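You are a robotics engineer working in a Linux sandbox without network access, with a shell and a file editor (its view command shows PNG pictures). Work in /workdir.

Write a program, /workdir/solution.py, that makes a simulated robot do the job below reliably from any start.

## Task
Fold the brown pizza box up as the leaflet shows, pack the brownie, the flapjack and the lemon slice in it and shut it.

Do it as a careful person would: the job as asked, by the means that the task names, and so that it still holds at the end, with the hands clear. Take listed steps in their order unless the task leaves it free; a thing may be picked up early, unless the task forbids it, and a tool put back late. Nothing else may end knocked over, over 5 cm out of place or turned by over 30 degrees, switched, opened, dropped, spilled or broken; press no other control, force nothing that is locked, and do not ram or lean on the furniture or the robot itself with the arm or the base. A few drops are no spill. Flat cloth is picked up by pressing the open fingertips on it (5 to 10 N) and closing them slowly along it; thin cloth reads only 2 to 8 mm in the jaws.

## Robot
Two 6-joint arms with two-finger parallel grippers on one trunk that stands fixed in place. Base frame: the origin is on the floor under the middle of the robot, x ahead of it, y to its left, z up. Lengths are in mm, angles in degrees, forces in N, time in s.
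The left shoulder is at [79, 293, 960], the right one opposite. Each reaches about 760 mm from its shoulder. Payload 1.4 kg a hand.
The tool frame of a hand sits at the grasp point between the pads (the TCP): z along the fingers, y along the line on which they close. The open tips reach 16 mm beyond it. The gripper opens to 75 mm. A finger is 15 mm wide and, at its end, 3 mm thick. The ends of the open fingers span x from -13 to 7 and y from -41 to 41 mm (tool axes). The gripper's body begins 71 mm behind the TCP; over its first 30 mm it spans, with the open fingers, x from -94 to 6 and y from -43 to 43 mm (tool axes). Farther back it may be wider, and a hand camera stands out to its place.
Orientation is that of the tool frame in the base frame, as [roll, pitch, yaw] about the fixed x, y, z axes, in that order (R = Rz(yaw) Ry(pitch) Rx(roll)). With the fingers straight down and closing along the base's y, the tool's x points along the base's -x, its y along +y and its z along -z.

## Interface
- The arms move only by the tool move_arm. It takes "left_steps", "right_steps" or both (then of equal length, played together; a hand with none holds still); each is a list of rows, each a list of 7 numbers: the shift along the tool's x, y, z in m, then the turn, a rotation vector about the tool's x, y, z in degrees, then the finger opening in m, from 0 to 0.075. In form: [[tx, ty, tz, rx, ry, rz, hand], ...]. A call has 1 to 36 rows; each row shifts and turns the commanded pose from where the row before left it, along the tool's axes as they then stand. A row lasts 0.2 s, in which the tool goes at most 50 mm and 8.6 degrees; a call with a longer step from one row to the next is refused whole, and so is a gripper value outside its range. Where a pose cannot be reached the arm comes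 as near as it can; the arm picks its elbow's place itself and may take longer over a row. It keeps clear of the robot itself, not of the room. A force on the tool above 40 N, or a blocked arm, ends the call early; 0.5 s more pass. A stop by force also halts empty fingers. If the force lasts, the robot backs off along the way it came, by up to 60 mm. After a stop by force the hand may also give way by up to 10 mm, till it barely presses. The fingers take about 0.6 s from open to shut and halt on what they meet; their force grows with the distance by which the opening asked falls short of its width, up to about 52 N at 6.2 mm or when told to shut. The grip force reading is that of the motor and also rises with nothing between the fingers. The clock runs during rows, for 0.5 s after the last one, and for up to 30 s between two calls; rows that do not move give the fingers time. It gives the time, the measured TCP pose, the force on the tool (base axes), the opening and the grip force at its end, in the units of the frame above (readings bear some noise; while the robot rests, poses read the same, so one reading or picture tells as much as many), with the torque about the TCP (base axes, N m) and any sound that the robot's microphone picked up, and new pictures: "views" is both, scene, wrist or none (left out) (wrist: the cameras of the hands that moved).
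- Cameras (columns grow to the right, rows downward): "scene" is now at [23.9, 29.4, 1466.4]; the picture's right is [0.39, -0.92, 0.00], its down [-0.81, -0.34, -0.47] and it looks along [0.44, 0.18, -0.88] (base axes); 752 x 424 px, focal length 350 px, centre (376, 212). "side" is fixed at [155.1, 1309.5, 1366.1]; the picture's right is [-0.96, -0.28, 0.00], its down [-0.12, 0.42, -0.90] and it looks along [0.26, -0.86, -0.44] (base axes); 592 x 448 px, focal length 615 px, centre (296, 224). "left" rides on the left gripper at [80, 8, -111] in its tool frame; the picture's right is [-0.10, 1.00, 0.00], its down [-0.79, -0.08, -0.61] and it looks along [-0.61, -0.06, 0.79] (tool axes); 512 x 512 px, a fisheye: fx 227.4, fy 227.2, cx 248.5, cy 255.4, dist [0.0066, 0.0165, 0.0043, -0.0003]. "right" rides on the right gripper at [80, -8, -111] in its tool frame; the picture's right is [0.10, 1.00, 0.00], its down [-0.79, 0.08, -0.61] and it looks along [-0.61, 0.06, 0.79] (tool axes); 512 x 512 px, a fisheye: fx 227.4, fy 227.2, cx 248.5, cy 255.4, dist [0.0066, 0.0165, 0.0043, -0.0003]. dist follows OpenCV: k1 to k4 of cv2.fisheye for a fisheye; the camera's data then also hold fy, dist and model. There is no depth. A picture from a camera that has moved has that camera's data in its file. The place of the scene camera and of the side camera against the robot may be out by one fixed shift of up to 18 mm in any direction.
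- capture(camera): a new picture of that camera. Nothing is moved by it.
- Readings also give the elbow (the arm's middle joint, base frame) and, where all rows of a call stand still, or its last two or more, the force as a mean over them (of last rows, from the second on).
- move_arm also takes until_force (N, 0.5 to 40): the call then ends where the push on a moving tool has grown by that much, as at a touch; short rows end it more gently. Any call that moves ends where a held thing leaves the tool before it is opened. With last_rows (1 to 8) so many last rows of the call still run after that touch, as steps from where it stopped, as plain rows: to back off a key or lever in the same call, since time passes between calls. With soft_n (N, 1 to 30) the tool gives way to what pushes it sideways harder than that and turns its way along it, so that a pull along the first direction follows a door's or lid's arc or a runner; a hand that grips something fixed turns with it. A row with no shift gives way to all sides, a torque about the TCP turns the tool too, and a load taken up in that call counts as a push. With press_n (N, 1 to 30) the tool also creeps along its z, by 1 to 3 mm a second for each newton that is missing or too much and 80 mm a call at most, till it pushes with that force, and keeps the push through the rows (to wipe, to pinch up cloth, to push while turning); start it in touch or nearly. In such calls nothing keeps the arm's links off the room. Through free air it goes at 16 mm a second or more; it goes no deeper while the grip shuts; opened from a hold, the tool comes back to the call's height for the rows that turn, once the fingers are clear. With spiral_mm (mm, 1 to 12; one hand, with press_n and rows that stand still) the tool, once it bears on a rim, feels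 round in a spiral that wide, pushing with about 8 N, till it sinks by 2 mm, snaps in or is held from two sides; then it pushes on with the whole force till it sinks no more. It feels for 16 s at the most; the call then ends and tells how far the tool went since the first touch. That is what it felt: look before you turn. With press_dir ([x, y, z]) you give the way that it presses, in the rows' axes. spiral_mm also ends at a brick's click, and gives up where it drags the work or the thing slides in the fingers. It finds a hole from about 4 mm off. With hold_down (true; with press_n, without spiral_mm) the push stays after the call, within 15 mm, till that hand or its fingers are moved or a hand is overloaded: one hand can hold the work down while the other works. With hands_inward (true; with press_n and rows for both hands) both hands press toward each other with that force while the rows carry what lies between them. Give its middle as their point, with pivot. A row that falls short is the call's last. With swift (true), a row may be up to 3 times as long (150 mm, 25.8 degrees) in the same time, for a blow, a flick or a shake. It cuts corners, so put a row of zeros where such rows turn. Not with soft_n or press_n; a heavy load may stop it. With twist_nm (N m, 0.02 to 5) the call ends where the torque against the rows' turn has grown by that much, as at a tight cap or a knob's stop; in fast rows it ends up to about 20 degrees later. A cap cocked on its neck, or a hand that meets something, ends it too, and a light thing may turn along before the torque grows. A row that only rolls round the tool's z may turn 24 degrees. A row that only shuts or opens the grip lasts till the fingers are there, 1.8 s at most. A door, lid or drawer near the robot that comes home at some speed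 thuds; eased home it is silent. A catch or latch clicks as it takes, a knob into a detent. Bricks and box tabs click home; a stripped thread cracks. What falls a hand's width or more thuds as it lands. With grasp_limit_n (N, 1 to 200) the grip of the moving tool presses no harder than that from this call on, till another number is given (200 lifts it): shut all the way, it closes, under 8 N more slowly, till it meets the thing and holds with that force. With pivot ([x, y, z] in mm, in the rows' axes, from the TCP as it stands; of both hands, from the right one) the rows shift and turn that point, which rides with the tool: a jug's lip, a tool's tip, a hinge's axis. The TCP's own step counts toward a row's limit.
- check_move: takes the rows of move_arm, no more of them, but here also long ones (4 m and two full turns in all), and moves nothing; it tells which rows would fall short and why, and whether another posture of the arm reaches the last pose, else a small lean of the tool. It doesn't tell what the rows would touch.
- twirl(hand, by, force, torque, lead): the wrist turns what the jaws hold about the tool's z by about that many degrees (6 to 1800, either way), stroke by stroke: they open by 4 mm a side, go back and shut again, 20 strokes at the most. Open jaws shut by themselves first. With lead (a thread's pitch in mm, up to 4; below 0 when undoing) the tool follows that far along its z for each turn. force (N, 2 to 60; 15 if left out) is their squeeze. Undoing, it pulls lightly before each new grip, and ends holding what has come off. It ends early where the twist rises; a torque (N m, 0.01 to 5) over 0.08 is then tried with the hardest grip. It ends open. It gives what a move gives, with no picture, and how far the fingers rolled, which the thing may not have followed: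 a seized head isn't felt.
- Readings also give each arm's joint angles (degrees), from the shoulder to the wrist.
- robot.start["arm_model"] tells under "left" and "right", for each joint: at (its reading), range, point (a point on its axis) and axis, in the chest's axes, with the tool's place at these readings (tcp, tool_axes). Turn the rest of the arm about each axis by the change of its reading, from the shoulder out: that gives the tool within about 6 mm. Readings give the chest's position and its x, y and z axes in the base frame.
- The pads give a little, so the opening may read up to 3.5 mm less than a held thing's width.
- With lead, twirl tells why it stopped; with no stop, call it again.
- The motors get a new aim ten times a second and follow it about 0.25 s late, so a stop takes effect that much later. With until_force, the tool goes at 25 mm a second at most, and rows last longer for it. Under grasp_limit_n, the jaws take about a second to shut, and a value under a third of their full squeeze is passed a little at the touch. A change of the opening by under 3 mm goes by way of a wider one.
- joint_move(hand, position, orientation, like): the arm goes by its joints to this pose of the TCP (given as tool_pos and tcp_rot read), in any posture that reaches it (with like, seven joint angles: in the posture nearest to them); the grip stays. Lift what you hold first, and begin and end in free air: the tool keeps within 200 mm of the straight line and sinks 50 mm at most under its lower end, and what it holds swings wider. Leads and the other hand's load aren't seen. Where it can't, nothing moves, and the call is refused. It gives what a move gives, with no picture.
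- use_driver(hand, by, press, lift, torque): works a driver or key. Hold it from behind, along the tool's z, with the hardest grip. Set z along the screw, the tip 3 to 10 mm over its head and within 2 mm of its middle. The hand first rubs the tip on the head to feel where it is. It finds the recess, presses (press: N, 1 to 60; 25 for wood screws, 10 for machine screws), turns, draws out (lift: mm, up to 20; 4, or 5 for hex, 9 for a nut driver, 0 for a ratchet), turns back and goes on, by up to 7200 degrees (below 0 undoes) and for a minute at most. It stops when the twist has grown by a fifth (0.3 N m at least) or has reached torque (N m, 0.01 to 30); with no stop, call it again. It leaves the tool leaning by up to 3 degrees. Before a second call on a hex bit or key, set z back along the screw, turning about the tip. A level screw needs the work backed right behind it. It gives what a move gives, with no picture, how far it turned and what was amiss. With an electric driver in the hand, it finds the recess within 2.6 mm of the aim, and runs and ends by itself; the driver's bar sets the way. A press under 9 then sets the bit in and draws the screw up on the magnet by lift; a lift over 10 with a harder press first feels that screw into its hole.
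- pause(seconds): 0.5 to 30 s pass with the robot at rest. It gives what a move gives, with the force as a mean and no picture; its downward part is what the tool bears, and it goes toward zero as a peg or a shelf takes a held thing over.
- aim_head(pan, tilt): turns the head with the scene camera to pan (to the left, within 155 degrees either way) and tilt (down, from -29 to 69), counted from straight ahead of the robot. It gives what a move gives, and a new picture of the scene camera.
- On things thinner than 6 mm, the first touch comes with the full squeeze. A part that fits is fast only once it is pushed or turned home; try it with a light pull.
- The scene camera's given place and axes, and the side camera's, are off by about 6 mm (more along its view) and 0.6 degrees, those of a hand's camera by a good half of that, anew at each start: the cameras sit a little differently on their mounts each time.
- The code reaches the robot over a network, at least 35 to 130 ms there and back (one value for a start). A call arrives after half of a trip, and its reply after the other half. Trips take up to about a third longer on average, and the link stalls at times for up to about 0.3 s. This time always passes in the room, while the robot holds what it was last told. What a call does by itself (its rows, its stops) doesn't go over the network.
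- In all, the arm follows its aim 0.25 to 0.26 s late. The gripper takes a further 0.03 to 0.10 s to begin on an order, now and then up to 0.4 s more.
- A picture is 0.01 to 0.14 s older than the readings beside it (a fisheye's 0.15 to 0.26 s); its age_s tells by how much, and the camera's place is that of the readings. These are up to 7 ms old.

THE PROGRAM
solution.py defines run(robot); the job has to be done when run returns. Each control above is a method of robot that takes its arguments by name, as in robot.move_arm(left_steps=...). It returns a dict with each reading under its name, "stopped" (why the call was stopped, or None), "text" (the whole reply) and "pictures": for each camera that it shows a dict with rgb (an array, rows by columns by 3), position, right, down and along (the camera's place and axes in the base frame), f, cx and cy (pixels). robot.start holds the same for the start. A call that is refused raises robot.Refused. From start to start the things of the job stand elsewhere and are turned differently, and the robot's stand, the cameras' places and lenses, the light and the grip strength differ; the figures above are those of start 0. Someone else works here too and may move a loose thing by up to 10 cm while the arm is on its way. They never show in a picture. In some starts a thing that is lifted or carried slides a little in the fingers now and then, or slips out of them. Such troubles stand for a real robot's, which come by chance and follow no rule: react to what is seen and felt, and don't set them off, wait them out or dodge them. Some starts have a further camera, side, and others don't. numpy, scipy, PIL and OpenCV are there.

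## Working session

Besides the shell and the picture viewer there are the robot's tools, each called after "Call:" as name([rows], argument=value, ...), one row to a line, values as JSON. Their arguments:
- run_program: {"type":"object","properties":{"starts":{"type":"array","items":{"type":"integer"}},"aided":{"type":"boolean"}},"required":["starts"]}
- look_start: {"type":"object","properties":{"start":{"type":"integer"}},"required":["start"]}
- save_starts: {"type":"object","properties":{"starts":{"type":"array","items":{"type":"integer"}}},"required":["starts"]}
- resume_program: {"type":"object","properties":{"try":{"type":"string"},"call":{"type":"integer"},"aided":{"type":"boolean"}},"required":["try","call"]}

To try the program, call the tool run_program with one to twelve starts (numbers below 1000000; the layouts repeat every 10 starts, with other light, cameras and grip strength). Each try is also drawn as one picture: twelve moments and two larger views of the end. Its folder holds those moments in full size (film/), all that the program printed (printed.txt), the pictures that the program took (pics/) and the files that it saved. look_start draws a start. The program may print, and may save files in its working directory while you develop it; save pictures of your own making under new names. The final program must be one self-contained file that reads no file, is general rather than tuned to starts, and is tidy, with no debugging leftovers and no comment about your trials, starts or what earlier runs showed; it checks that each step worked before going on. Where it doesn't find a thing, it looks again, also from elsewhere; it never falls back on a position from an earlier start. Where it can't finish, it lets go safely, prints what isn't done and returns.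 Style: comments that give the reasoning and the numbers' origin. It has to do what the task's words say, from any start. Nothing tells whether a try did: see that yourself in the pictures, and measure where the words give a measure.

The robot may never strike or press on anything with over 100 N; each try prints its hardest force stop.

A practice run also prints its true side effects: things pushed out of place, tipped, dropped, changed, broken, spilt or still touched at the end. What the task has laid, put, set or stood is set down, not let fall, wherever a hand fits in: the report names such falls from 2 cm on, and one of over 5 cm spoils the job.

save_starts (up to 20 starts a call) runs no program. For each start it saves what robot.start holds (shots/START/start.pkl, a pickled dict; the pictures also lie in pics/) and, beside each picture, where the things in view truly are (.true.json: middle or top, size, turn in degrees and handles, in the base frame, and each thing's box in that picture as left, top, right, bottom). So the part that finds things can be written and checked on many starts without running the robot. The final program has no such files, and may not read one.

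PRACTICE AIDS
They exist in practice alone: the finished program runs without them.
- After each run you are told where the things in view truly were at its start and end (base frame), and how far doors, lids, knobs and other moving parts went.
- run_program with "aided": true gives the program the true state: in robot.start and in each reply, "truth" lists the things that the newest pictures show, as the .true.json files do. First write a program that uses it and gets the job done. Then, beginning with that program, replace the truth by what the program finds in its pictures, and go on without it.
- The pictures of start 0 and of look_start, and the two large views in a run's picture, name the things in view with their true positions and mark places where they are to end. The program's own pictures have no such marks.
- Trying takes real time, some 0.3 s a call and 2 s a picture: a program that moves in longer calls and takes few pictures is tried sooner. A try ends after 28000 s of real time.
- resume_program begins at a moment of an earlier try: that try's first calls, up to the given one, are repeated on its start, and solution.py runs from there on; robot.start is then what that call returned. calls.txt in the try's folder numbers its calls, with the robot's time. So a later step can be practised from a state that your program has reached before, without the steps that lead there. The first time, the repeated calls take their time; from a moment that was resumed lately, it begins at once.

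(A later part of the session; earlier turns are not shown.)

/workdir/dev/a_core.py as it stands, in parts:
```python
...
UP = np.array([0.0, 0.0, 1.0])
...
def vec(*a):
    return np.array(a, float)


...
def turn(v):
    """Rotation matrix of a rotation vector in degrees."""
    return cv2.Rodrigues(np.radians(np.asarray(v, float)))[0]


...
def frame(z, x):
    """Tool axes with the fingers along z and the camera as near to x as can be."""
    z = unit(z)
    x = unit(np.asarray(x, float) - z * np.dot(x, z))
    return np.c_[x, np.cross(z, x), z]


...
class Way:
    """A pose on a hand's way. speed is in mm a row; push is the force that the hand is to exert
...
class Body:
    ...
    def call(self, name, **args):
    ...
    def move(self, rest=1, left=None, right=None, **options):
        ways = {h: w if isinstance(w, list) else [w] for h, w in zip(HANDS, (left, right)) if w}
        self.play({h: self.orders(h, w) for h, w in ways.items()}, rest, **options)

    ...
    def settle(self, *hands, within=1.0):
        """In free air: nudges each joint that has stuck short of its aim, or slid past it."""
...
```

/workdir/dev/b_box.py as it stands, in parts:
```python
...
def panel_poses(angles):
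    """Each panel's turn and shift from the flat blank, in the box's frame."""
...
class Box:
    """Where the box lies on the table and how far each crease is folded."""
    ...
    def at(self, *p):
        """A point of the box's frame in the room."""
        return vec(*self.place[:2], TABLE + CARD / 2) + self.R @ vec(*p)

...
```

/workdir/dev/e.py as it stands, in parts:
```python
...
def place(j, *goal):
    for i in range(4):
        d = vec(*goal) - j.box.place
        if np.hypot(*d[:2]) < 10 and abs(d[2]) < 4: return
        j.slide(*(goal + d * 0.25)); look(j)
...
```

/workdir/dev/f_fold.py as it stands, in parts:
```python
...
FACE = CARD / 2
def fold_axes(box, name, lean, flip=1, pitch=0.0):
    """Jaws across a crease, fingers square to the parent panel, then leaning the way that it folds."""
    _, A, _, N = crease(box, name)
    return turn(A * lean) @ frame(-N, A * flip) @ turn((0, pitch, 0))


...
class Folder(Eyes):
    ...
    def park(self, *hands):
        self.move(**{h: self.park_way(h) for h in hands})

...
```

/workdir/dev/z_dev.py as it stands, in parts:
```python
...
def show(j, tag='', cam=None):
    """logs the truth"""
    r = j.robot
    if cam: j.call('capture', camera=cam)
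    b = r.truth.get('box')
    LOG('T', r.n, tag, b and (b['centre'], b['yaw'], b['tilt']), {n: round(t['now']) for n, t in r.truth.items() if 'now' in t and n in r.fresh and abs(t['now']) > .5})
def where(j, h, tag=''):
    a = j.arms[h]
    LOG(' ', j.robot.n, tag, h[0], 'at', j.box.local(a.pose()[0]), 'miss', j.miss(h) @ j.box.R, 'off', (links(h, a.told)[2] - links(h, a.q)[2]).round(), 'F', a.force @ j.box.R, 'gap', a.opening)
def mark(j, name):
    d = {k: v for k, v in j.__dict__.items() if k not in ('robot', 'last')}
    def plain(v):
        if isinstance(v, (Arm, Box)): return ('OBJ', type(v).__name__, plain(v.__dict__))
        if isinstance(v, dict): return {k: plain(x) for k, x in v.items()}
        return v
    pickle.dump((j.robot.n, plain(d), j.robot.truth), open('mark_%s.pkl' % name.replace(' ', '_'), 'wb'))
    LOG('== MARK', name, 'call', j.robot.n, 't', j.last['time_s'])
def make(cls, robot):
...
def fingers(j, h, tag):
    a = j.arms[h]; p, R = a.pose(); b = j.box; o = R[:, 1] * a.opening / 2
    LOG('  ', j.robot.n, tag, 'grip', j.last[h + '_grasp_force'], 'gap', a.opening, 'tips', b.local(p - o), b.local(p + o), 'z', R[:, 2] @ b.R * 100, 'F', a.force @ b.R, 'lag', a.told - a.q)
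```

```bash
cd /workdir/dev; cat f_fold.py e.py e2.py; cat dry
```

```text
OTHER = {'left': 'right', 'right': 'left'}
FACE = CARD / 2


def fold_axes(box, name, lean, flip=1, pitch=0.0):
    """Jaws across a crease, fingers square to the parent panel, then leaning the way that it folds."""
    _, A, _, N = crease(box, name)
    return turn(A * lean) @ frame(-N, A * flip) @ turn((0, pitch, 0))


def panel_length(name):
    _, at, axis, line = PANELS[name]
    return ((line - at) @ np.cross(UP, axis)).max()


def lowest(R, gap=0.0):
    """How far the lowest corner of the fingers' ends lies below their middle."""
    return max(-(R @ vec(x, y, 0))[2] for x in (-6, 7) for y in (-gap / 2 - 3, gap / 2 + 3))


class Flap:
    """Poses of shut fingers at the free edge of a flap that swings up about a crease of the base."""

    def __init__(self, box, name, length, along, flip, pitch=0.0):
        self.box, self.name, self.length, self.flip, self.pitch = box, name, length, flip, pitch
        self.C, self.A, self.O, _ = crease(box, name, along)
        self.force = 245 / length
        self.under = min(length / 5.5, 25)

    def way(self, angle, tilt, under=0.0, off=0.0, z=0.0, inward=0.0, fold=0.0, down=0.0, **more):
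        d = turn(self.A * angle) @ self.O
        n = np.cross(self.A, d)
        p = self.C + self.length * d - FACE * n - under * (UP if angle < 90 else d) + (off + 3) * self.O + z * UP
        pitch = self.pitch * min((p[2] - TABLE) / 85, 1)
        return Way(p, fold_axes(self.box, self.name, tilt, self.flip, pitch), 0, push=fold * n - inward * d - down * UP, **more)


class Folder(Eyes):
    def least_lean(self, hand, points, roll=0.0, aside=0.0):
        """The least lean from the shoulder at which a hand gets to all the points with room to spare."""
        for lean in np.arange(0, 61, 2.0):
            if all(self.arms[hand].solve(p, hand_axes(hand, p, lean, aside, roll))[1] > 14 for p in points):
                return lean
        raise Failed('the %s hand cannot reach %s' % (hand, np.round(points[0])))

    def slide(self, x, y, yaw, press=8.0, spots=None):
        box, start = self.box, self.box.place.copy()
        spots = spots or {'left': (-15, 150, FACE), 'right': (-40, -170, FACE)}
        n = int(max(np.hypot(x - start[0], y - start[1]) / 12, abs(yaw - start[2]) / 3)) + 1
        places = [Box(*(start + (vec(x, y, yaw) - start) * t)) for t in np.linspace(0, 1, n + 1)]
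        come, drag, leave = {}, {}, {}
        for hand, spot in spots.items():
            points = [b.at(*spot) for b in places]
            lean = self.least_lean(hand, [p + 80 * UP for p in points])
            axes = [hand_axes(hand, p, lean) for p in points]
            points = [p + lowest(R) * UP for p, R in zip(points, axes)]
            come[hand] = [Way(points[0] + 80 * UP, axes[0], 0, free=True), Way(points[0] + 8 * UP, axes[0], speed=20),
                          Way(points[0], axes[0], speed=4), Way(points[0], axes[0], push=-press * UP)]
            drag[hand] = [Way(p, R, push=press * (0.45 * unit(p - o) - UP)) for p, o, R in zip(points[1:], points, axes[1:])]
            drag[hand].append(Way(points[-1], axes[-1], push=-press * UP))
            leave[hand] = [Way(points[-1], axes[-1]), Way(points[-1] + 90 * UP, axes[-1])]
        self.move(**come)
        self.move(**drag, rest=2)
        box.place = vec(x, y, yaw)
        for h in HANDS: where(self, h, 'slid')
        self.move(**leave)

    def hold(self, hand, spot, out, aside=0.0, roll=0.0, press=16.0, gap=0.0):
        """Pins the blank to the table with the fingers' ends."""
        p = self.box.at(*spot, FACE)
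        R = hand_axes(hand, p, out, aside, roll)
        p = p + lowest(R, gap) * UP
        self.move(**{hand: [Way(p + 100 * UP, R, gap, free=True), Way(p + 8 * UP, R, speed=25), Way(p, R, speed=4),
                            Way(p, R, push=-press * UP)]})
        self.pin = hand, p, R, press

    def brace(self, force):
        """The pinning hand's order for taking a sideways force as well."""
        hand, p, R, press = self.pin
        return {hand: Way(p, R, push=force - press * UP)}

    def unpin(self):
        hand, p, R, _ = self.pin
        self.move(**{hand: [Way(p, R), Way(p + 100 * UP, R)]})

    def park(self, *hands):
        self.move(**{h: self.park_way(h) for h in hands})

    def bears(self, hand, flap):
        """Whether the fingers still push on the flap: once they slip off, the arm catches up with its order."""
        arm = self.arms[hand]
        return (links(hand, arm.q)[2] - links(hand, arm.told)[2]) @ flap.O > 13

    def catch_edge(self, hand, flap, tilt, shove):
        """Runs the fingers' ends along the table into the edge of a flat flap."""
        way = flap.way
        self.move(**{hand: [way(0, tilt, off=9, z=70, free=True), way(0, tilt, off=9, z=8, speed=20)]})
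        self.settle(hand, within=2)
        self.move(**{hand: [way(0, tilt, off=8, speed=4), way(0, tilt, off=8, down=3), way(0, tilt, down=3, inward=1, speed=4)]}, rest=0)
        self.move(**{hand: way(0, tilt, down=2.5, inward=shove)}, **self.brace(shove / 3 * flap.O))
        where(self, hand, 'engaged')

    def back_off(self, hand, flap):
        p, R = self.arms[hand].pose()
        self.move(**{hand: [Way(p, R), Way(p + 25 * UP, R), flap.way(0, 0, off=12, z=p[2] - TABLE + 25)]}, **self.brace(0 * UP))

    def scoop(self, hand, flap, end, shove, until, rise=4):
        """Gets a flat flap up to about 55 degrees. Friction on its edge lifts `end`, the flap or its last
        part, far enough for a crease to take a set; then the fingers come again, behind the edge."""
        arm, way = self.arms[hand], flap.way
        for attempt in range(5):
            self.catch_edge(hand, end, 7, shove)
            self.move(**{hand: [end.way(t, 7, z=min(t / 2, rise), inward=shove, fold=0.8 * end.force * min(t / 12, 0.9 + t / 180))
                                for t in np.linspace(0, until, 15)[1:]]})
            where(self, hand, 'lifted'); show(self, 'lifted', hand)
            if self.bears(hand, flap):
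                angle = np.degrees(np.arcsin(min((arm.pose()[0] - end.C)[2] / end.length, 1)))
                self.move(**{hand: [end.way(angle, 7, fold=0.4 * end.force), end.way(angle / 2, 3, off=12)]}, **self.brace(0 * UP))
            else:
                self.back_off(hand, flap)
            inward = 2.5 + 0.85 * flap.force
            self.move(**{hand: [way(0, -5, off=10, z=10, speed=15), way(0, -5, off=8, down=1, speed=5), way(0, -5, down=1, speed=6),
                                way(0, -5, down=1, inward=inward)]}, **self.brace(0.4 * inward * flap.O))
            where(self, hand, 'under'); show(self, '', hand)
            self.move(**{hand: [way(t, -5, min(flap.under, t), inward=inward * np.interp(t, (20, 45), (1, 0.6)), fold=flap.force * np.clip((t - 9) / 15, 0, 1))
                                for t in range(6, 55, 4)]})
            where(self, hand, 'second'); show(self, 'second', hand)
            if self.bears(hand, flap):
                return
            self.back_off(hand, flap)
        raise Failed('the %s would not come up' % flap.name)

    def push_home(self, hand, toward, most):
        """Pushes harder until the tip has got as far as it was told to. The arm gives about 5 mm a newton."""
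        arm = self.arms[hand]
        (p, R), push, more = arm.aim, arm.push[:3], 0
        for _ in range(4):
            short = -self.miss(hand) @ toward
            if short < 1.5 or more >= most:
                break
            more = min(more + 0.3 + 0.2 * short, most)
            self.move(**{hand: Way(p, R, push=push + more * toward)})

    def raise_side(self, hand, name, along, flip):
        flap = Flap(self.box, name, panel_length(name), along, flip)
        way = flap.way
        self.scoop(hand, flap, flap, 9.5, 42)
        self.move(**{hand: [way(t, -5, 8, inward=max(0, (75 - t) / 10), fold=4.6) for t in range(60, 101, 8)]})
        where(self, hand, 'up'); show(self, 'up', hand)
        self.move(**{hand: [way(t, -5, 8, fold=4.6) for t in range(108, 125, 8)]})
        where(self, hand, 'over'); show(self, 'over', hand)
        self.move(**{hand: [way(t, -5, 8, fold=4.6 + (t - 122) / 25) for t in range(130, 149, 6)]}, **self.brace(1.5 * flap.O))
        where(self, hand, 'down'); show(self, 'down', hand)
        self.push_home(hand, turn(flap.A * 238) @ flap.O, 4)
        where(self, hand, 'home'); show(self, 'home', hand)
        self.call('pause', seconds=10)
        self.move(**{hand: [way(t, -5, 8, fold=(t - 80) / 20) for t in (135, 115, 95)] + [way(80, -5, 5, off=8), way(80, -2, off=8, z=50)]}, **self.brace(0 * UP))
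        show(self, 'set', hand)

    def roll_front(self, hand='right', flip=1):
        flap = Flap(self.box, 'front', 111, -12, flip, -15)
        C, A, O = flap.C, flap.A, flap.O
        self.scoop(hand, flap, Flap(self.box, 'inner', 51.1, -12, flip), 9.5, 50, 9)
        self.move(**{hand: [flap.way(t, -5, 20, inward=max(0, (80 - t) / 10), fold=2.0) for t in range(60, 91, 6)]})
        where(self, hand, 'up'); show(self, 'up', hand); mark(self, 'G')
        self.roll_over(hand, flap)

    def roll_over(self, hand, flap):
        C, A, O, flip = flap.C, flap.A, flap.O, flap.flip

        def way(t):
            d, n = turn(A * t) @ UP, turn(A * t) @ -O
            lead = C + WALL * UP + 6.9 * turn(A * t / 2) @ UP + 37 * d - FACE * n
            tilt = np.interp(t, (0, 60, 90, 120, 160), (-5, -25, -25, -14, 0))
            inward = turn(A * tilt) @ -O
            lead = lead - np.interp(t, (70, 110), (3, 0)) * inward
            gap = max(((C - lead) @ O + FACE) / cosd(tilt) + np.interp(t, (10, 45, 88, 115), (0, 15, 15, 0)), 0)
            push = np.interp(t, (0, 15), (2, 5.2)) * (max(cosd(t), 0.1) * -O - 1.15 * sind(t) * UP)
            return Way(lead - gap / 2 * inward, fold_axes(self.box, 'front', tilt, flip, flap.pitch * np.interp(t, (60, 150), (1, 0.5))), gap, push=push)
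        arm = self.arms[hand]
        for part in np.array_split(np.arange(7.5, 151, 7.5), 5):
            self.move(**{hand: [way(t) for t in part]})
            if part[-1] > 80:
                self.push_home(hand, -UP, 8)
            fingers(self, hand, part[-1]); show(self, '', hand)
            if part[-1] == 90:
                self.unpin()
                self.park('left'); mark(self, 'G2')
        p, R = arm.pose()[0], way(180).R
        p = p + O * ((C - p) @ O - 9)
        p[2] = TABLE + 7
        self.move(**{hand: [Way(p, R, 20, speed=4, push=-9 * UP)]}, rest=2)
        fingers(self, hand, 'low'); show(self, '', hand)
        p = p + 4 * O
        self.move(**{hand: [Way(p, R, 20), Way(p, R, 0)]}, rest=6)
        fingers(self, hand, 'squeezed'); show(self, '', hand)
        self.move(**{hand: Way(p, R, 45)}, rest=3)
        fingers(self, hand, 'open'); show(self, '', hand)
        self.move(**{hand: Way(p + 90 * UP, R)})
        show(self, 'set', hand)

    def push_ear(self, hand, name, roll, until=143, hold=8):
        C, A, O, N = crease(self.box, name)
        C = C + A * (TABLE + 20 - C[2]) / A[2]
        R = hand_axes(hand, C, self.least_lean(hand, [C + 50 * turn(A * t) @ O + 40 * UP for t in (-30, 30, 90, 145)], roll), 0, roll)
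        outer = -np.sign(R[:, 1] @ N)
        corners = [R @ vec(7, outer * y, -h) for h in (0, 28) for y in (15, 18 + 0.27 * h)]

        def way(angle, force=0.0, z=0.0, **more):
            d = turn(A * angle) @ O
            n = np.cross(A, d)
            r = np.interp(angle, (30, 90), (48, 43))
            return Way(C + r * d - (max(n @ c for c in corners) + FACE) * n - (d @ corners[0]) * d + z * UP, R, 30, push=force * n, **more)
        first = self.box.angles[name] - 16
        self.move(**{hand: [way(first, z=50, free=True), way(first, z=40)]})
        self.settle(hand, within=2)
        self.move(**{hand: way(first, speed=15)})
        for part in np.array_split(np.arange(first + 10, until + 1, 8), 4):
            self.move(**{hand: [way(t, np.clip((t - first - 12) / 8, 0, 1.8)) for t in part]})
            where(self, hand, part[-1]); show(self, '', hand)
        self.call('pause', seconds=hold)
        self.move(**{hand: [way(until - 25, 1), way(95), way(65), way(65, z=55)]})
        show(self, 'set', hand)
        # The side has been pushed outward on the way: a push on the corner stands it up again.
        corner = C + 20 * UP - 6 * O
        inward = unit(N * (1, 1, 0))
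        p = corner - 7 * inward
        R = hand_axes(hand, p, self.least_lean(hand, [p - 18 * inward + 40 * UP], roll), 0, roll)
        self.move(**{hand: [Way(p - 18 * inward + 35 * UP, R, 0), Way(p - 18 * inward, R, speed=20), Way(p, R, speed=8),
                            Way(p + 5 * inward, R, push=3.5 * inward)]}, rest=4)
        where(self, hand, 'nudge'); show(self, '', hand)
        self.move(**{hand: [Way(p - 15 * inward, R), Way(p - 15 * inward + 40 * UP, R)]})
        show(self, 'set', hand)
def look(j):
    b = j.box; p = b.at(0, 30, 200)
    j.move(right=j.park_way('right'), left=Way(p, hand_axes('left', p, 5), 40, free=True))
    show(j, 'look', 'left'); true_box(j); LOG(b.place)
def place(j, *goal):
    for i in range(4):
        d = vec(*goal) - j.box.place
        if np.hypot(*d[:2]) < 10 and abs(d[2]) < 4: return
        j.slide(*(goal + d * 0.25)); look(j)
def run(robot):
    j = make(Folder, robot); b = j.box
    j.park('left')
    j.move(right=Way(b.at(-160, -45, 100), fold_axes(b, 'side-', 5, 1), 0, free=True))
    j.hold('left', (5, -45), 12, -25, 0, 16)
    j.raise_side('right', 'side-', -45, 1)
    j.park('right'); j.unpin(); look(j); mark(j, 'B')
    j.move(left=Way(b.at(160, 55, 100), fold_axes(b, 'side+', 5, -1), 0, free=True))
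    j.hold('right', (-5, 55), 22, -18, -60, 16)
    j.raise_side('left', 'side+', 55, -1)
    j.park('left'); j.unpin(); look(j); mark(j, 'C')
    place(j, 415, 112, 2); mark(j, 'D')
    j.park('left'); j.hold('right', (0, -70), 22, 0, 0, gap=70)
    j.push_ear('left', 'back ear+', -75)
    j.push_ear('left', 'back ear-', -100)
    j.park('left'); j.unpin(); look(j); mark(j, 'E')
    j.hold('left', (0, 50), 10, 0, 0, gap=70)
    j.push_ear('right', 'front ear+', 90)
    j.push_ear('right', 'front ear-', 100)
    true_box(j); mark(j, 'F')
    j.roll_front(); mark(j, 'H')
    j.park('right'); j.unpin(); look(j)
def look(j):
    b = j.box; p = b.at(0, 30, 200)
    j.move(right=j.park_way('right'), left=Way(p, hand_axes('left', p, 5), 40, free=True))
    show(j, 'look', 'left'); true_box(j); LOG(b.place)
def place(j, *goal):
    for i in range(4):
        d = vec(*goal) - j.box.place
        if np.hypot(*d[:2]) < 10 and abs(d[2]) < 4: return
        j.slide(*(goal + d * 0.25)); look(j)
def run(robot):
    j = make(Folder, robot); b = j.box
    j.roll_front(); mark(j, 'H'); LOG(j.heard)
    look(j); mark(j, 'I')
#!/usr/bin/env python3
# runs solution.py against a robot that is always where it was aimed
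import sys,os,pickle; sys.path.insert(0,'/workdir'); os.chdir('/workdir/tmp')
import solution as S, numpy as np
st=pickle.load(open('/workdir/shots/4/start.pkl','rb'))
class Rb:
    start=st; Refused=Exception
rooms={}; low={}
def call(self,name,**a):
    self.robot.n+=1
    for h,arm in self.arms.items():
        arm.q=arm.aim_q+S.PLAY*arm.way; arm.opening=arm.gap
    return {**st,'stopped':None}
def call2(self,name,**a):
    r=call(self,name,**a); return r
S.Body.call=call2
o=S.Arm.order
def order(self,p,R,push):
    r=self.solve(p,R)[1]
    if r<13:
        import traceback; k=(self.hand,)+tuple(f'{f.name}:{f.lineno}' for f in traceback.extract_stack() if f.name not in('<module>','move','orders','order','<dictcomp>'))[-3:]
        if r<low.get(k,(99,))[0]: low[k]=(round(r),p.round(),self.solve(p,R)[0].round())
    rooms[self.hand]=min(rooms.get(self.hand,99),r); q=o(self,p,R,push)
    rooms[self.hand+'lag']=max(rooms.get(self.hand+'lag',0),abs(q-self.aim_q).max()); return q
S.Arm.order=order
try: S.run(Rb())
finally:
    for k,v in low.items(): print(*k,*v)
print('dry ok')
```

```bash
cd /workdir/dev; cat plan.py o12.py util.py vw; ls /workdir/start0/pics /workdir/pics | head -30
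```

```text
import sys; sys.path.insert(0,'/workdir')
exec(''.join(open('/workdir/dev/'+f).read() for f in ['a_core.py','b_box.py','c_see.py','d_job0.py']))
np.set_printoptions(precision=1, suppress=True, linewidth=220)
def hull(g):
    P=[]
    for s in (-1,1):
        P+=[(7,s*(g/2+22),-72,0),(-50,s*(g/2+15),-50,0),(-92,s*(g/2+15),-72,0),(6,s*42,-85,0),(-94,s*42,-85,0),(-44,s*42,-85,0),(6,s*42,-105,0),(-94,s*42,-105,0),(7,s*(g/2+12),-36,0),(-25,s*(g/2+9),-25,0)]
    P+=[(86,0,-133,18),(50,0,-135,8),(15,0,-135,8),(-44,0,-135,30),(-44,0,-165,30),(-44,0,-195,32),(-80,0,-115,15)]
    return np.array(P,float)
def balls(hand,p,R,g=3):
    q,room=joints_for(hand,p-R@TIP,R)
    P,A,_,_=links(hand,q); H=hull(g)
    out=[np.c_[p+H[:,:3]@R.T,H[:,3]]]
    d=unit(P[4]-P[3]); o=np.cross(A[3],d); 
    o=-o if o@unit(P[3]-P[2])<0 else o
    e=[(*(P[4]+o*60),38),(*P[3],42)]
    for t in np.linspace(0,1,7): e.append((*(P[2]+(P[3]-P[2])*t+(0,0,45*(1-t))),42))
    for t in np.linspace(0,1,7): e.append((*(P[1]+(P[2]-P[1])*t),45))
    return np.r_[out[0],np.array(e)],room,q
def to_box(B,box,skip=()):
    best=(1e9,'')
    for n,(R,t) in panel_poses(box.angles).items():
        if n in skip: continue
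        L=(box.local(B[:,:3])-t)@R; line=PANELS[n][3]
        d=(np.linalg.norm(L-np.clip(L,line.min(0),line.max(0)),axis=1)-B[:,3]-1.5).min()
        best=min(best,(d,n))
    return best
def apart(B1,B2):
    return (np.linalg.norm(B1[:,None,:3]-B2[None,:,:3],axis=2)-B1[:,None,3]-B2[None,:,3]).min()
def fold_axes(box,name,lean,flip,pitch):
    C,A,O,N=crease(box,name)
    return turn(A*lean)@frame(-N,A*flip)@turn((0,pitch,0))
def commanded(hand,p,R,push):
    q,_=joints_for(hand,p-R@TIP,R); P,A,tcp,ax=links(hand,q)
    q=q+np.cross(A,(p-P)/1000)@push/STIFF; _,_,tcp,ax=links(hand,q)
    return tcp+ax@TIP,ax
def plate(B):
    return (np.linalg.norm(B[:,:3]-np.clip(B[:,:3],(-100,-440,800),(163,440,850)),axis=1)-B[:,3]).min()
def path_balls(hand,path):
    """path: (p,R,gap,push)"""
    act=[];cmd=[];room=99
    for p,R,g,F in path:
        B,r,q=balls(hand,p,R,g); act.append(B); C,r2,_=balls(hand,*commanded(hand,p,R,F),g); cmd.append(C); room=min(room,r,r2+5)
    return np.vstack(act),np.vstack(cmd),room
def holders(hand,box,spots,F,boxes,leans=(0,15,25,35,45),asides=(-25,0,25),rolls=(-90,-45,0,45,90)):
    out=[]
    for X,Y in spots:
      for lean in leans:
        for aside in asides:
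          for roll in rolls:
            p=box.at(X,Y,2); R=hand_axes(hand,p,lean,aside,roll)
            if joints_for(hand,p-R@TIP,R)[1]<12 or np.degrees(np.arccos(-R[2,2]))>46: continue
            a,c,room=path_balls(hand,[(p,R,0,F)])
            low=a[a[:,2]-a[:,3]<830]
            m=min(room*2,2*min(to_box(low,bx,skip=('base','front','top','inner','lid','back','flap','wing+','wing-'))[0] for bx in boxes),plate(c),3*((a[:,2]-a[:,3]).min()-TABLE))
            if m>10: out.append((m,a,c,(X,Y,lean,aside,roll)))
    return out
def pick(works,holds):
    best=(-99,)
    for m0,a0,c0,tag0 in works:
        for m,a,c,tag in holds:
            if min(m,m0)<=best[0]: continue
            s=min(m,m0,apart(a0,a),apart(c0,c)+10)
            if s>best[0]: best=(round(s),tag0,tag)
    return best
def with_angles(box,**k):
    b=Box(*box.place); b.angles.update(box.angles); b.angles.update(k); return b
exec(open('plan.py').read())
import itertools
def mk(x,y,yaw,back,lid,**k):
    b=Box(x,y,yaw); b.angles.update({'side+':90,'side-':90,'front':90,'top':90,'inner':90,'back':back,'lid':lid}); 
    for n in CREASES:
        if 'ear' in n: b.angles[n]=88
    b.angles.update(k); return b
def wing(b,name,t,beta):
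    C,A,O,N=crease(b,name,50); U=unit(crease(b,name,60)[0]-C); d=turn(A*t)@O
    return C+33*d, frame(-U*cosd(beta)-d*sind(beta),-d)
def flap(b,t,along,flip,pitch):
    C,A,O,N=crease(b,'flap',along); d=turn(A*t)@O
    return C+14*d, frame(-d,A*flip)@turn((0,pitch,0))
def room(h,p,R):
    q,r=joints_for(h,p-R@TIP,R); P=links(h,q)[0]; return min(r,(np.hypot(*(P[3]-P[0])[:2])-170)/3)
res=[]
for x,y,yaw in itertools.product((400,435),(0,40,80,120),(0,10,20,30,40)):
    out=[]
    for name in ('wing+','wing-'):
        best=(-99,)
        for lid,beta in itertools.product((0,15,30),(5,15,25)):
            b=mk(x,y,yaw,55,lid)
            r=min(room('left',*wing(b,name,t,beta)) for t in (35,70,110,155))
            best=max(best,(round(r),lid,beta))
        out.append(best)
    best=(-99,)
    for lid,flip,pitch in itertools.product((0,15,30),(1,-1),(-20,0,20)):
        b=mk(x,y,yaw,55,lid); best=max(best,(round(min(room('left',*flap(b,t,0,flip,pitch)) for t in (20,50,90,120))),lid,flip,pitch))
    out.append(best)
    p=b.at(-10,-93,20); rr=max(room('right',p,frame(-UP,-b.R[:,0])@turn((0,pt,0))) for pt in (0,-15))
    res.append((min(o[0] for o in out),x,y,yaw,out,round(rr)))
for r in sorted(res,reverse=True)[:22]: print(r)
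import json, numpy as np, cv2, pickle, glob
np.set_printoptions(precision=2,suppress=True,linewidth=200)
def load(p):
    p=p[:-4] if p.endswith('.png') else p
    c=json.load(open(p+'.json')); c['rgb']=cv2.imread(p+'.png')[:,:,::-1].copy()
    for k in ('position','right','down','along'): c[k]=np.array(c[k],float)
    return c
def proj(c,P):
    P=np.asarray(P,float); d=P-c['position']
    x,y,z=d@c['right'],d@c['down'],d@c['along']
    if 'dist' in c:
        r=np.hypot(x,y)+1e-9; t=np.arctan2(r,z); k=c['dist']; t2=t*t
        s=t*(1+t2*(k[0]+t2*(k[1]+t2*(k[2]+t2*k[3]))))/r
        return np.stack([c['cx']+c['f']*x*s,c['cy']+c['fy']*y*s],-1)
    return np.stack([c['cx']+c['f']*x/z,c['cy']+c['f']*y/z],-1)
def ray(c,u,v):
    x=(u-c['cx'])/c['f']; y=(v-c['cy'])/c.get('fy',c['f'])
    if 'dist' in c:
        rd=np.hypot(x,y)+1e-9; t=rd;k=c['dist']
        for _ in range(20): t2=t*t; t=rd/(1+t2*(k[0]+t2*(k[1]+t2*(k[2]+t2*k[3]))))
        d=np.sin(t)*(x*c['right']+y*c['down'])/rd+np.cos(t)*c['along']
    else: d=x*c['right']+y*c['down']+c['along']
    return d/np.linalg.norm(d)
def onz(c,u,v,z):
    d=ray(c,u,v); return c['position']+d*(z-c['position'][2])/d[2]
def plane(c,o,ex,ey,nx,ny):
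    i,j=np.meshgrid(np.arange(nx),np.arange(ny))
    uv=proj(c,np.asarray(o)+i[...,None]*np.asarray(ex)+j[...,None]*np.asarray(ey)).astype(np.float32)
    return cv2.remap(c['rgb'],uv[...,0],uv[...,1],cv2.INTER_CUBIC)
def save(n,im): cv2.imwrite('/workdir/tmp/'+n+'.png',np.ascontiguousarray(im[:,:,::-1]))
def grid(ims,n):
    ims=list(ims)
    while len(ims)%n: ims.append(ims[0]*0)
    return np.vstack([np.hstack(ims[i:i+n]) for i in range(0,len(ims),n)])
#!/usr/bin/env python3
# vw RUN [-c x0,y0,x1,y1] [-k scale] [-n cols] names|all|cam : sheet of a run's pictures
import sys,glob,os,cv2,numpy as np
a=sys.argv[1:]; run=sorted(glob.glob('/workdir/runs/*'))[-1] if a[0]=='.' else sorted(glob.glob(f'/workdir/runs/{a[0]}*'))[-1]; a=a[1:]
crop=None;k=1;n=3
while a and a[0][0]=='-':
    if a[0]=='-c': crop=list(map(int,a[1].split(',')))
    if a[0]=='-k': k=float(a[1])
    if a[0]=='-n': n=int(a[1])
    a=a[2:]
fs=[]
for x in a: fs+=sorted(glob.glob(f'{run}/film/*.png')) if x=='film' else sorted(glob.glob(f'{run}/pics/{int(x):03d}_*.png')) if x.isdigit() else [f for f in sorted(glob.glob(f'{run}/pics/*{x}*.png')) if '/000_' not in f]
ims=[]
for f in fs:
    im=cv2.imread(f)
    if 'left' in f or 'right' in f: im=im[::-1,::-1]
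    if crop: im=im[crop[1]:crop[3],crop[0]:crop[2]]
    im=cv2.resize(np.ascontiguousarray(im),None,fx=k,fy=k,interpolation=cv2.INTER_CUBIC if k>1 else cv2.INTER_AREA)
    im=(255*(im/max(np.percentile(im,99),1)).clip(0,1)**.8).astype(np.uint8)
    cv2.putText(im,os.path.basename(f)[:-4],(3,14),0,.5,(0,255,255),1); ims.append(im)
H=max(i.shape[0] for i in ims);W=max(i.shape[1] for i in ims)
ims=[np.pad(i,((0,H-i.shape[0]),(0,W-i.shape[1]),(0,0))) for i in ims]; n=min(n,len(ims))
while len(ims)%n: ims.append(ims[0]*0)
cv2.imwrite('/workdir/tmp/a.png',np.vstack([np.hstack(ims[i:i+n]) for i in range(0,len(ims),n)])); print(run,[os.path.basename(f)[:-4] for f in fs])
/workdir/pics:

/workdir/start0/pics:
000_left.json
000_left.png
000_right.json
000_right.png
000_scene.json
000_scene.png
000_side.json
000_side.png
```

View /workdir/start0/pics/000_scene.png

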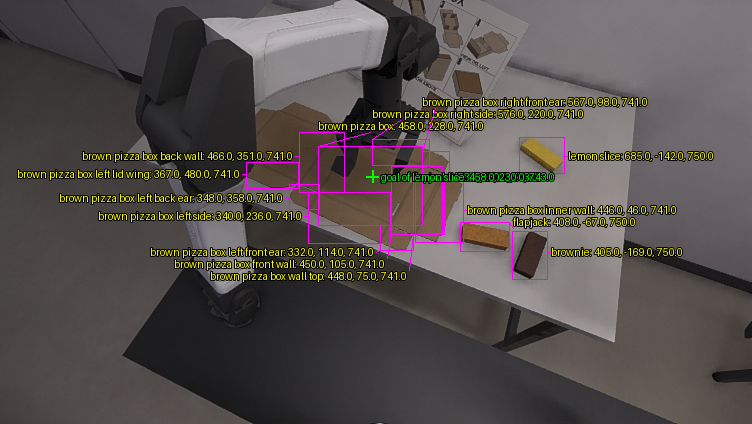

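```bash
cd /workdir; ls runs/061_start4 runs/061_start4/film; ls runs/061_start4/pics | tail -6; ./lg 160 | tail -12
```

```text
runs/061_start4:
calls.txt
film
film.png
log.txt
mark_G.pkl
mark_G2.pkl
mark_H.pkl
mark_I.pkl
pics
printed.txt
solution.py

runs/061_start4/film:
00_375s.png
01_375s.png
02_396s.png
03_396s.png
04_396s.png
05_396s.png
06_417s.png
07_417s.png
08_417s.png
09_417s.png
10_428s.png
11_428s.png
273_right.json
273_right.png
275_right.json
275_right.png
277_left.json
277_left.png
 224 low grip 15.5 gap 21.3 tips [-13.4 -91.8 17.] [-13.4 -70.5 17.8] z [12.1 3.6 -99.2] F [-4.8 -5.1 13.9] lag [0.5 4.9 1.6 -1.1 3. 0.5]
T 225 ([424, 112, 741], 5, 0) {side- 90, be- 85, side+ 90, front 89, fe- 90, be+ 85, top 97, inner 63, fe+ 90}
 226 squeezed grip 55 gap 8.5 tips [-9.6 -88.9 19.2] [-9.7 -80.4 19.6] z [14.3 4.5 -98.9] F [4. 3.3 3.2] lag [-0.3 -0. 0.9 -0.4 2. -0.1]
T 227 ([427, 115, 744], 6, 2) {side- 88, back -2, be- 85, side+ 88, front 90, fe- 90, be+ 84, top 74, inner 107, fe+ 90}
 228 open grip 0.1 gap 45.6 tips [-9.5 -114.2 14.4] [-9.9 -68.6 15.] z [15.2 1.4 -98.8] F [1.3 1.2 0.4] lag [-0.3 -0. -0.1 0.1 0.3 -0.]
T 229 ([427, 115, 741], 6, 0) {side- 89, be- 85, side+ 89, front 90, fe- 90, be+ 84, top 77, inner 102, fe+ 90}
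T 231 set ([427, 115, 741], 6, 0) {side- 89, be- 85, side+ 89, front 90, fe- 90, be+ 84, top 77, inner 102, fe+ 90}
== MARK H call 231 t 423.8

T 233 look ([427, 115, 741], 6, 0) {side- 89, be- 85, side+ 89, front 90, fe- 90, be+ 84, top 77, inner 102, fe+ 90}
[421.7 121.6 6.7]
== MARK I call 233 t 428.1
```

```bash
cd /workdir/dev; ./vw 061 -n 2 277 275; python3 -c "
import cv2
im=cv2.imread('/workdir/runs/061_start4/film/11_428s.png'); print(im.shape)"
```

```text
/workdir/runs/061_start4 ['277_left', '275_right']
(400, 640, 3)
```

View /workdir/runs/061_start4/film/11_428s.png

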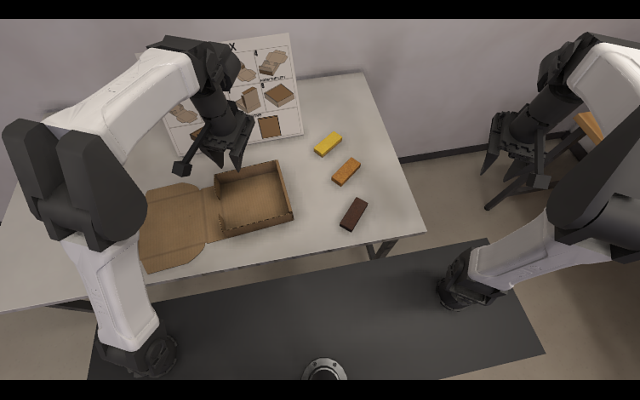

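```bash
cd /workdir/dev; cat > g_lid.py <<'EOF'


def moved(box, place=None, **angles):
    """The same box at another place, or with some creases at other angles."""
    other = Box(*(box.place if place is None else place))
    other.angles = {**box.angles, **angles}
    return other


def panel_point(box, name, x, y, z=0.0):
    """A point of the flat blank in the room, and its panel's axes."""
    R, t = panel_poses(box.angles)[name]
    return box.at(*(R @ vec(x, y, z) + t)), box.R @ R


class Lidder(Folder):
    def wall_way(self, box, tip=0.0, z=0.0, **more):
        """The right hand's pose on the rolled wall; `tip` rocks the box about its front edge."""
        Q = turn(box.R[:, 0] * tip)
        edge = box.at(-10, -98, -FACE)
        return Way(edge + Q @ box.R @ vec(0, 4.8, 20) + z * UP, Q @ frame(-UP, -box.R[:, 0]) @ turn((0, -10, 0)), **more)

    def take_wall(self):
        box = self.box
        self.move(right=[self.wall_way(box, z=80, gap=45, free=True), self.wall_way(box, z=45)])
        self.settle('right', within=2)
        self.move(right=self.wall_way(box, speed=15))
        self.settle('right', within=1.5)
        self.move(right=self.wall_way(box, gap=0), rest=4)
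        fingers(self, 'right', 'wall')

    def carry(self, *place):
        start = self.box.place
        n = int(max(np.hypot(*(place - start)[:2]) / 15, abs(place[2] - start[2]) / 4)) + 1
        self.move(right=[self.wall_way(moved(self.box, start + (place - start) * t)) for t in np.linspace(0, 1, n + 1)[1:]])
        self.box.place = vec(*place)

    def raise_lid(self):
        box = self.box

        def way(back, lid, off=0.0, **more):
            edge, P = panel_point(moved(box, back=back, lid=lid), 'flap', 0, 378.8, -FACE)
            tilt = np.clip(back + lid - 85, -45, -5)
            R = fold_axes(box, 'back', tilt, -1, -20)
            down = turn(box.R[:, 0] * tilt) @ -UP
            return Way(edge + 25 * (down if back + lid < 80 else -P[:, 1]) + (off + 6) * np.cross(box.R[:, 0], down), R, 0, **more)
        first = way(6, 0)
        out = box.R[:, 1]
        self.move(left=[Way(first.p + 50 * out + 80 * UP, first.R, 0, free=True), Way(first.p + 50 * out, first.R)],
                  right=self.wall_way(box, 7, speed=5))
        show(self, 'tipped', 'left'); self.call('capture', camera='scene')
        self.move(left=way(6, 0, speed=15))
        self.move(left=[way(t, t / 6) for t in range(10, 31, 5)], right=self.wall_way(box, speed=5))
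        where(self, 'left'); show(self, '', 'left')
        self.move(left=[way(t, t / 6) for t in range(35, 91, 5)])
        where(self, 'left'); show(self, '', 'scene')
        self.move(left=[way(90, t) for t in range(20, 36, 5)])
        where(self, 'left'); show(self, '', 'scene')
        self.call('pause', seconds=10)
        self.move(left=[way(90, 20), way(80, 15), way(70, 15), way(60, 15), way(50, 12, 10), way(45, 10, 20)])
        show(self, 'set', 'scene')
EOF
cat > e2.py <<'EOF'
def run(robot):
    j = make(Lidder, robot); b = j.box
    j.park('left'); j.take_wall(); j.carry(420, 95, 8)
    j.raise_lid(); j.park('left'); show(j, '', 'scene'); mark(j, 'J')
EOF
../mk -r 061 I f_fold.py g_lid.py e2.py && ./dry
```

```text
resume 061_start4 call 233
right run:981 take_wall:869 6 [423.  28. 840.] [40. 57. 48. 68. 95. 31.]
dry ok
```

```bash
cd /workdir/dev; sed -i 's/@ turn((0, -10, 0)), \*\*more)/@ turn((0, -18, 0)), **more)/' g_lid.py; ../mk -r 061 I f_fold.py g_lid.py e2.py && ./dry
```

```text
resume 061_start4 call 233
dry ok
```

Call:
resume_program(try="061_start4", call=233, aided=true)

```text
start 4: the program crashed; ended at 456 s after 19 calls; force stops 0; side effects: bake box front is still touched; bake box inner is still touched; bake box flap is still touched; picture: runs/062_start4/film.png
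truly, at the start (base frame, mm): brown pizza box middle [389.0, 133.0, 741.0], turned -11.0 degrees; brownie middle [327.0, -165.0, 750.0], turned 137.0 degrees; brown pizza box inside top [389.0, 135.0, 743.0], turned -11.0 degrees; flapjack middle [475.0, -177.0, 750.0], turned 128.0 degrees; lemon slice middle [594.0, -144.0, 750.0], turned 126.0 degrees; brown pizza box left side middle [273.0, 156.0, 741.0], turned to 0.0 degrees (shut 90.0, open 0.0); brown pizza box back wall middle [412.0, 254.0, 741.0], turned to -0.0 degrees (shut 90.0, open 0.0); brown pizza box left back ear middle [296.0, 276.0, 741.0], turned to 0.0 degrees (shut 90.0, open 0.0); brown pizza box right side middle [505.0, 110.0, 741.0], turned to 0.0 degrees (shut 90.0, open 0.0); brown pizza box front wall middle [365.0, 12.0, 741.0], turned to -0.0 degrees (shut 90.0, open 0.0); brown pizza box left front ear middle [249.0, 35.0, 741.0], turned to -0.0 degrees (shut 90.0, open 0.0); brown pizza box right back ear middle [528.0, 230.0, 741.0], turned to 0.0 degrees (shut 90.0, open 0.0); brown pizza box wall top middle [359.0, -17.0, 741.0], turned to -0.0 degrees (shut 90.0, open 0.0); brown pizza box lid middle [435.0, 370.0, 741.0], turned to 0.0 degrees (shut 90.0, open 0.0); brown pizza box left lid wing middle [330.0, 394.0, 741.0], turned to 0.0 degrees (shut 90.0, open 0.0); brown pizza box inner wall middle [353.0, -46.0, 741.0], turned to -0.0 degrees (shut 90.0, open 0.0)
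truly, at the end (base frame, mm): brown pizza box middle [427.0, 86.0, 743.0], turned 7.0 degrees; brownie middle [327.0, -165.0, 750.0], turned 137.0 degrees; brown pizza box inside top [426.0, 88.0, 744.0], turned 7.0 degrees; flapjack middle [475.0, -177.0, 750.0], turned 128.0 degrees; lemon slice middle [594.0, -144.0, 750.0], turned 126.0 degrees; brown pizza box lid flap middle [429.0, 74.0, 969.0], turned to -2.6 degrees (shut 90.0, open 0.0); brown pizza box inner wall middle [437.0, -3.0, 772.0], turned to 102.7 degrees (shut 90.0, open 0.0); brown pizza box front wall middle [438.0, -10.0, 770.0], turned to 90.3 degrees (shut 90.0, open 0.0); brown pizza box wall top middle [437.0, -6.0, 797.0], turned to 77.7 degrees (shut 90.0, open 0.0); brown pizza box left front ear middle [375.0, -14.0, 771.0], turned to 89.8 degrees (shut 90.0, open 0.0); brown pizza box right front ear middle [500.0, 1.0, 770.0], turned to 89.8 degrees (shut 90.0, open 0.0); brown pizza box lid middle [421.0, 133.0, 872.0], turned to 32.2 degrees (shut 90.0, open 0.0); brown pizza box left side middle [335.0, 75.0, 770.0], turned to 88.7 degrees (shut 90.0, open 0.0); brown pizza box right side middle [518.0, 97.0, 769.0], turned to 88.7 degrees (shut 90.0, open 0.0); brown pizza box left lid wing middle [314.0, 119.0, 876.0], turned to 0.4 degrees (shut 90.0, open 0.0); brown pizza box right lid wing middle [529.0, 144.0, 875.0], turned to 0.3 degrees (shut 90.0, open 0.0)
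truly, parts that move: brown pizza box left side turns from 90 (shut) to 0 (open) degrees: 0 at the start, 0 to 90 on the way, 88.7 at the end; brown pizza box back wall turns from 90 (shut) to 0 (open) degrees: -0 at the start, -2 to 0.1 on the way, 0 at the end; brown pizza box left back ear turns from 90 (shut) to 0 (open) degrees: 0 at the start, 0 to 85.7 on the way, 84.9 at the end; brown pizza box right side turns from 90 (shut) to 0 (open) degrees: 0 at the start, 0 to 90 on the way, 88.7 at the end; brown pizza box front wall turns from 90 (shut) to 0 (open) degrees: -0 at the start, -0 to 90.5 on the way, 90.3 at the end; brown pizza box left front ear turns from 90 (shut) to 0 (open) degrees: -0 at the start, -0 to 90.2 on the way, 89.8 at the end; brown pizza box right back ear turns from 90 (shut) to 0 (open) degrees: 0 at the start, 0 to 85.1 on the way, 84.3 at the end; brown pizza box wall top turns from 90 (shut) to 0 (open) degrees: -0 at the start, -0.1 to 97.3 on the way, 77.7 at the end
Traceback (most recent call last):
  File "solution.py", line 982, in run
    j.raise_lid(); j.park('left'); show(j, '', 'scene'); mark(j, 'J')
    ~~~~~~~~~~~^^
  File "solution.py", line 901, in raise_lid
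    self.move(left=[way(90, t) for t in range(20, 36, 5)])
    ~~~~~~~~~^^^^^^^^^^^^^^^^^^^^^^^^^^^^^^^^^^^^^^^^^^^^^
  File "solution.py", line 254, in move
    self.play({h: self.orders(h, w) for h, w in ways.items()}, rest, **options)
    ~~~~~~~~~^^^^^^^^^^^^^^^^^^^^^^^^^^^^^^^^^^^^^^^^^^^^^^^^^^^^^^^^^^^^^^^^^^
  File "solution.py", line 250, in play
    raise Failed('a move was cut short: ' + why)
<run_path>.Failed: a move was cut short: left hand out of reach, approached as far as the arm can: row 4 (row 4: the arm would meet the other arm; short by 6.0 mm and 0.0 degrees)
```

```bash
cd /workdir; ./lg 220; cd dev; ./vw . -n 3 -k 0.8 left scene
```

```text
 242 wall grip 55.7 gap 8.7 tips [-11. -99.2 16.9] [-11. -90.5 16.9] z [31. -0.6 -95.1] F [4.5 3.6 0.] lag [-0.5 -1.7 0.3 -0.4 0.2 -0.7]
T 245 tipped ([423, 82, 751], 8, 5) {side- 89, be- 85, side+ 89, front 90, fe- 90, be+ 84, top 77, lid -1, inner 103, fe+ 90}
 248 l at [3.5 321.9 132.5] miss [3.5 4.2 -2.4] off [-5. -11. 9.] F [2.8 5.7 -0.8] gap 0
T 249 ([425, 86, 743], 7, 1) {side- 89, side+ 89, front 90, fe- 90, top 78, lid 15, inner 103, flap 3, fe+ 90}
 250 l at [-0.3 50.1 246.1] miss [-0.3 -1. -4.] off [0. -0. -0.] F [-4.3 3.6 -2.6] gap 0
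T 251 ([426, 86, 743], 7, 1) {side- 89, side+ 89, front 90, fe- 90, top 78, lid 20, inner 103, flap 2, fe+ 90}
 # 252 [left hand out of reach, approached as far as the arm can row 4 (row 4 the arm would meet the other arm; short by 6 mm and 0 degrees)]
/workdir/runs/062_start4 ['278_left', '291_left', '295_left', '292_scene', '297_scene']
```

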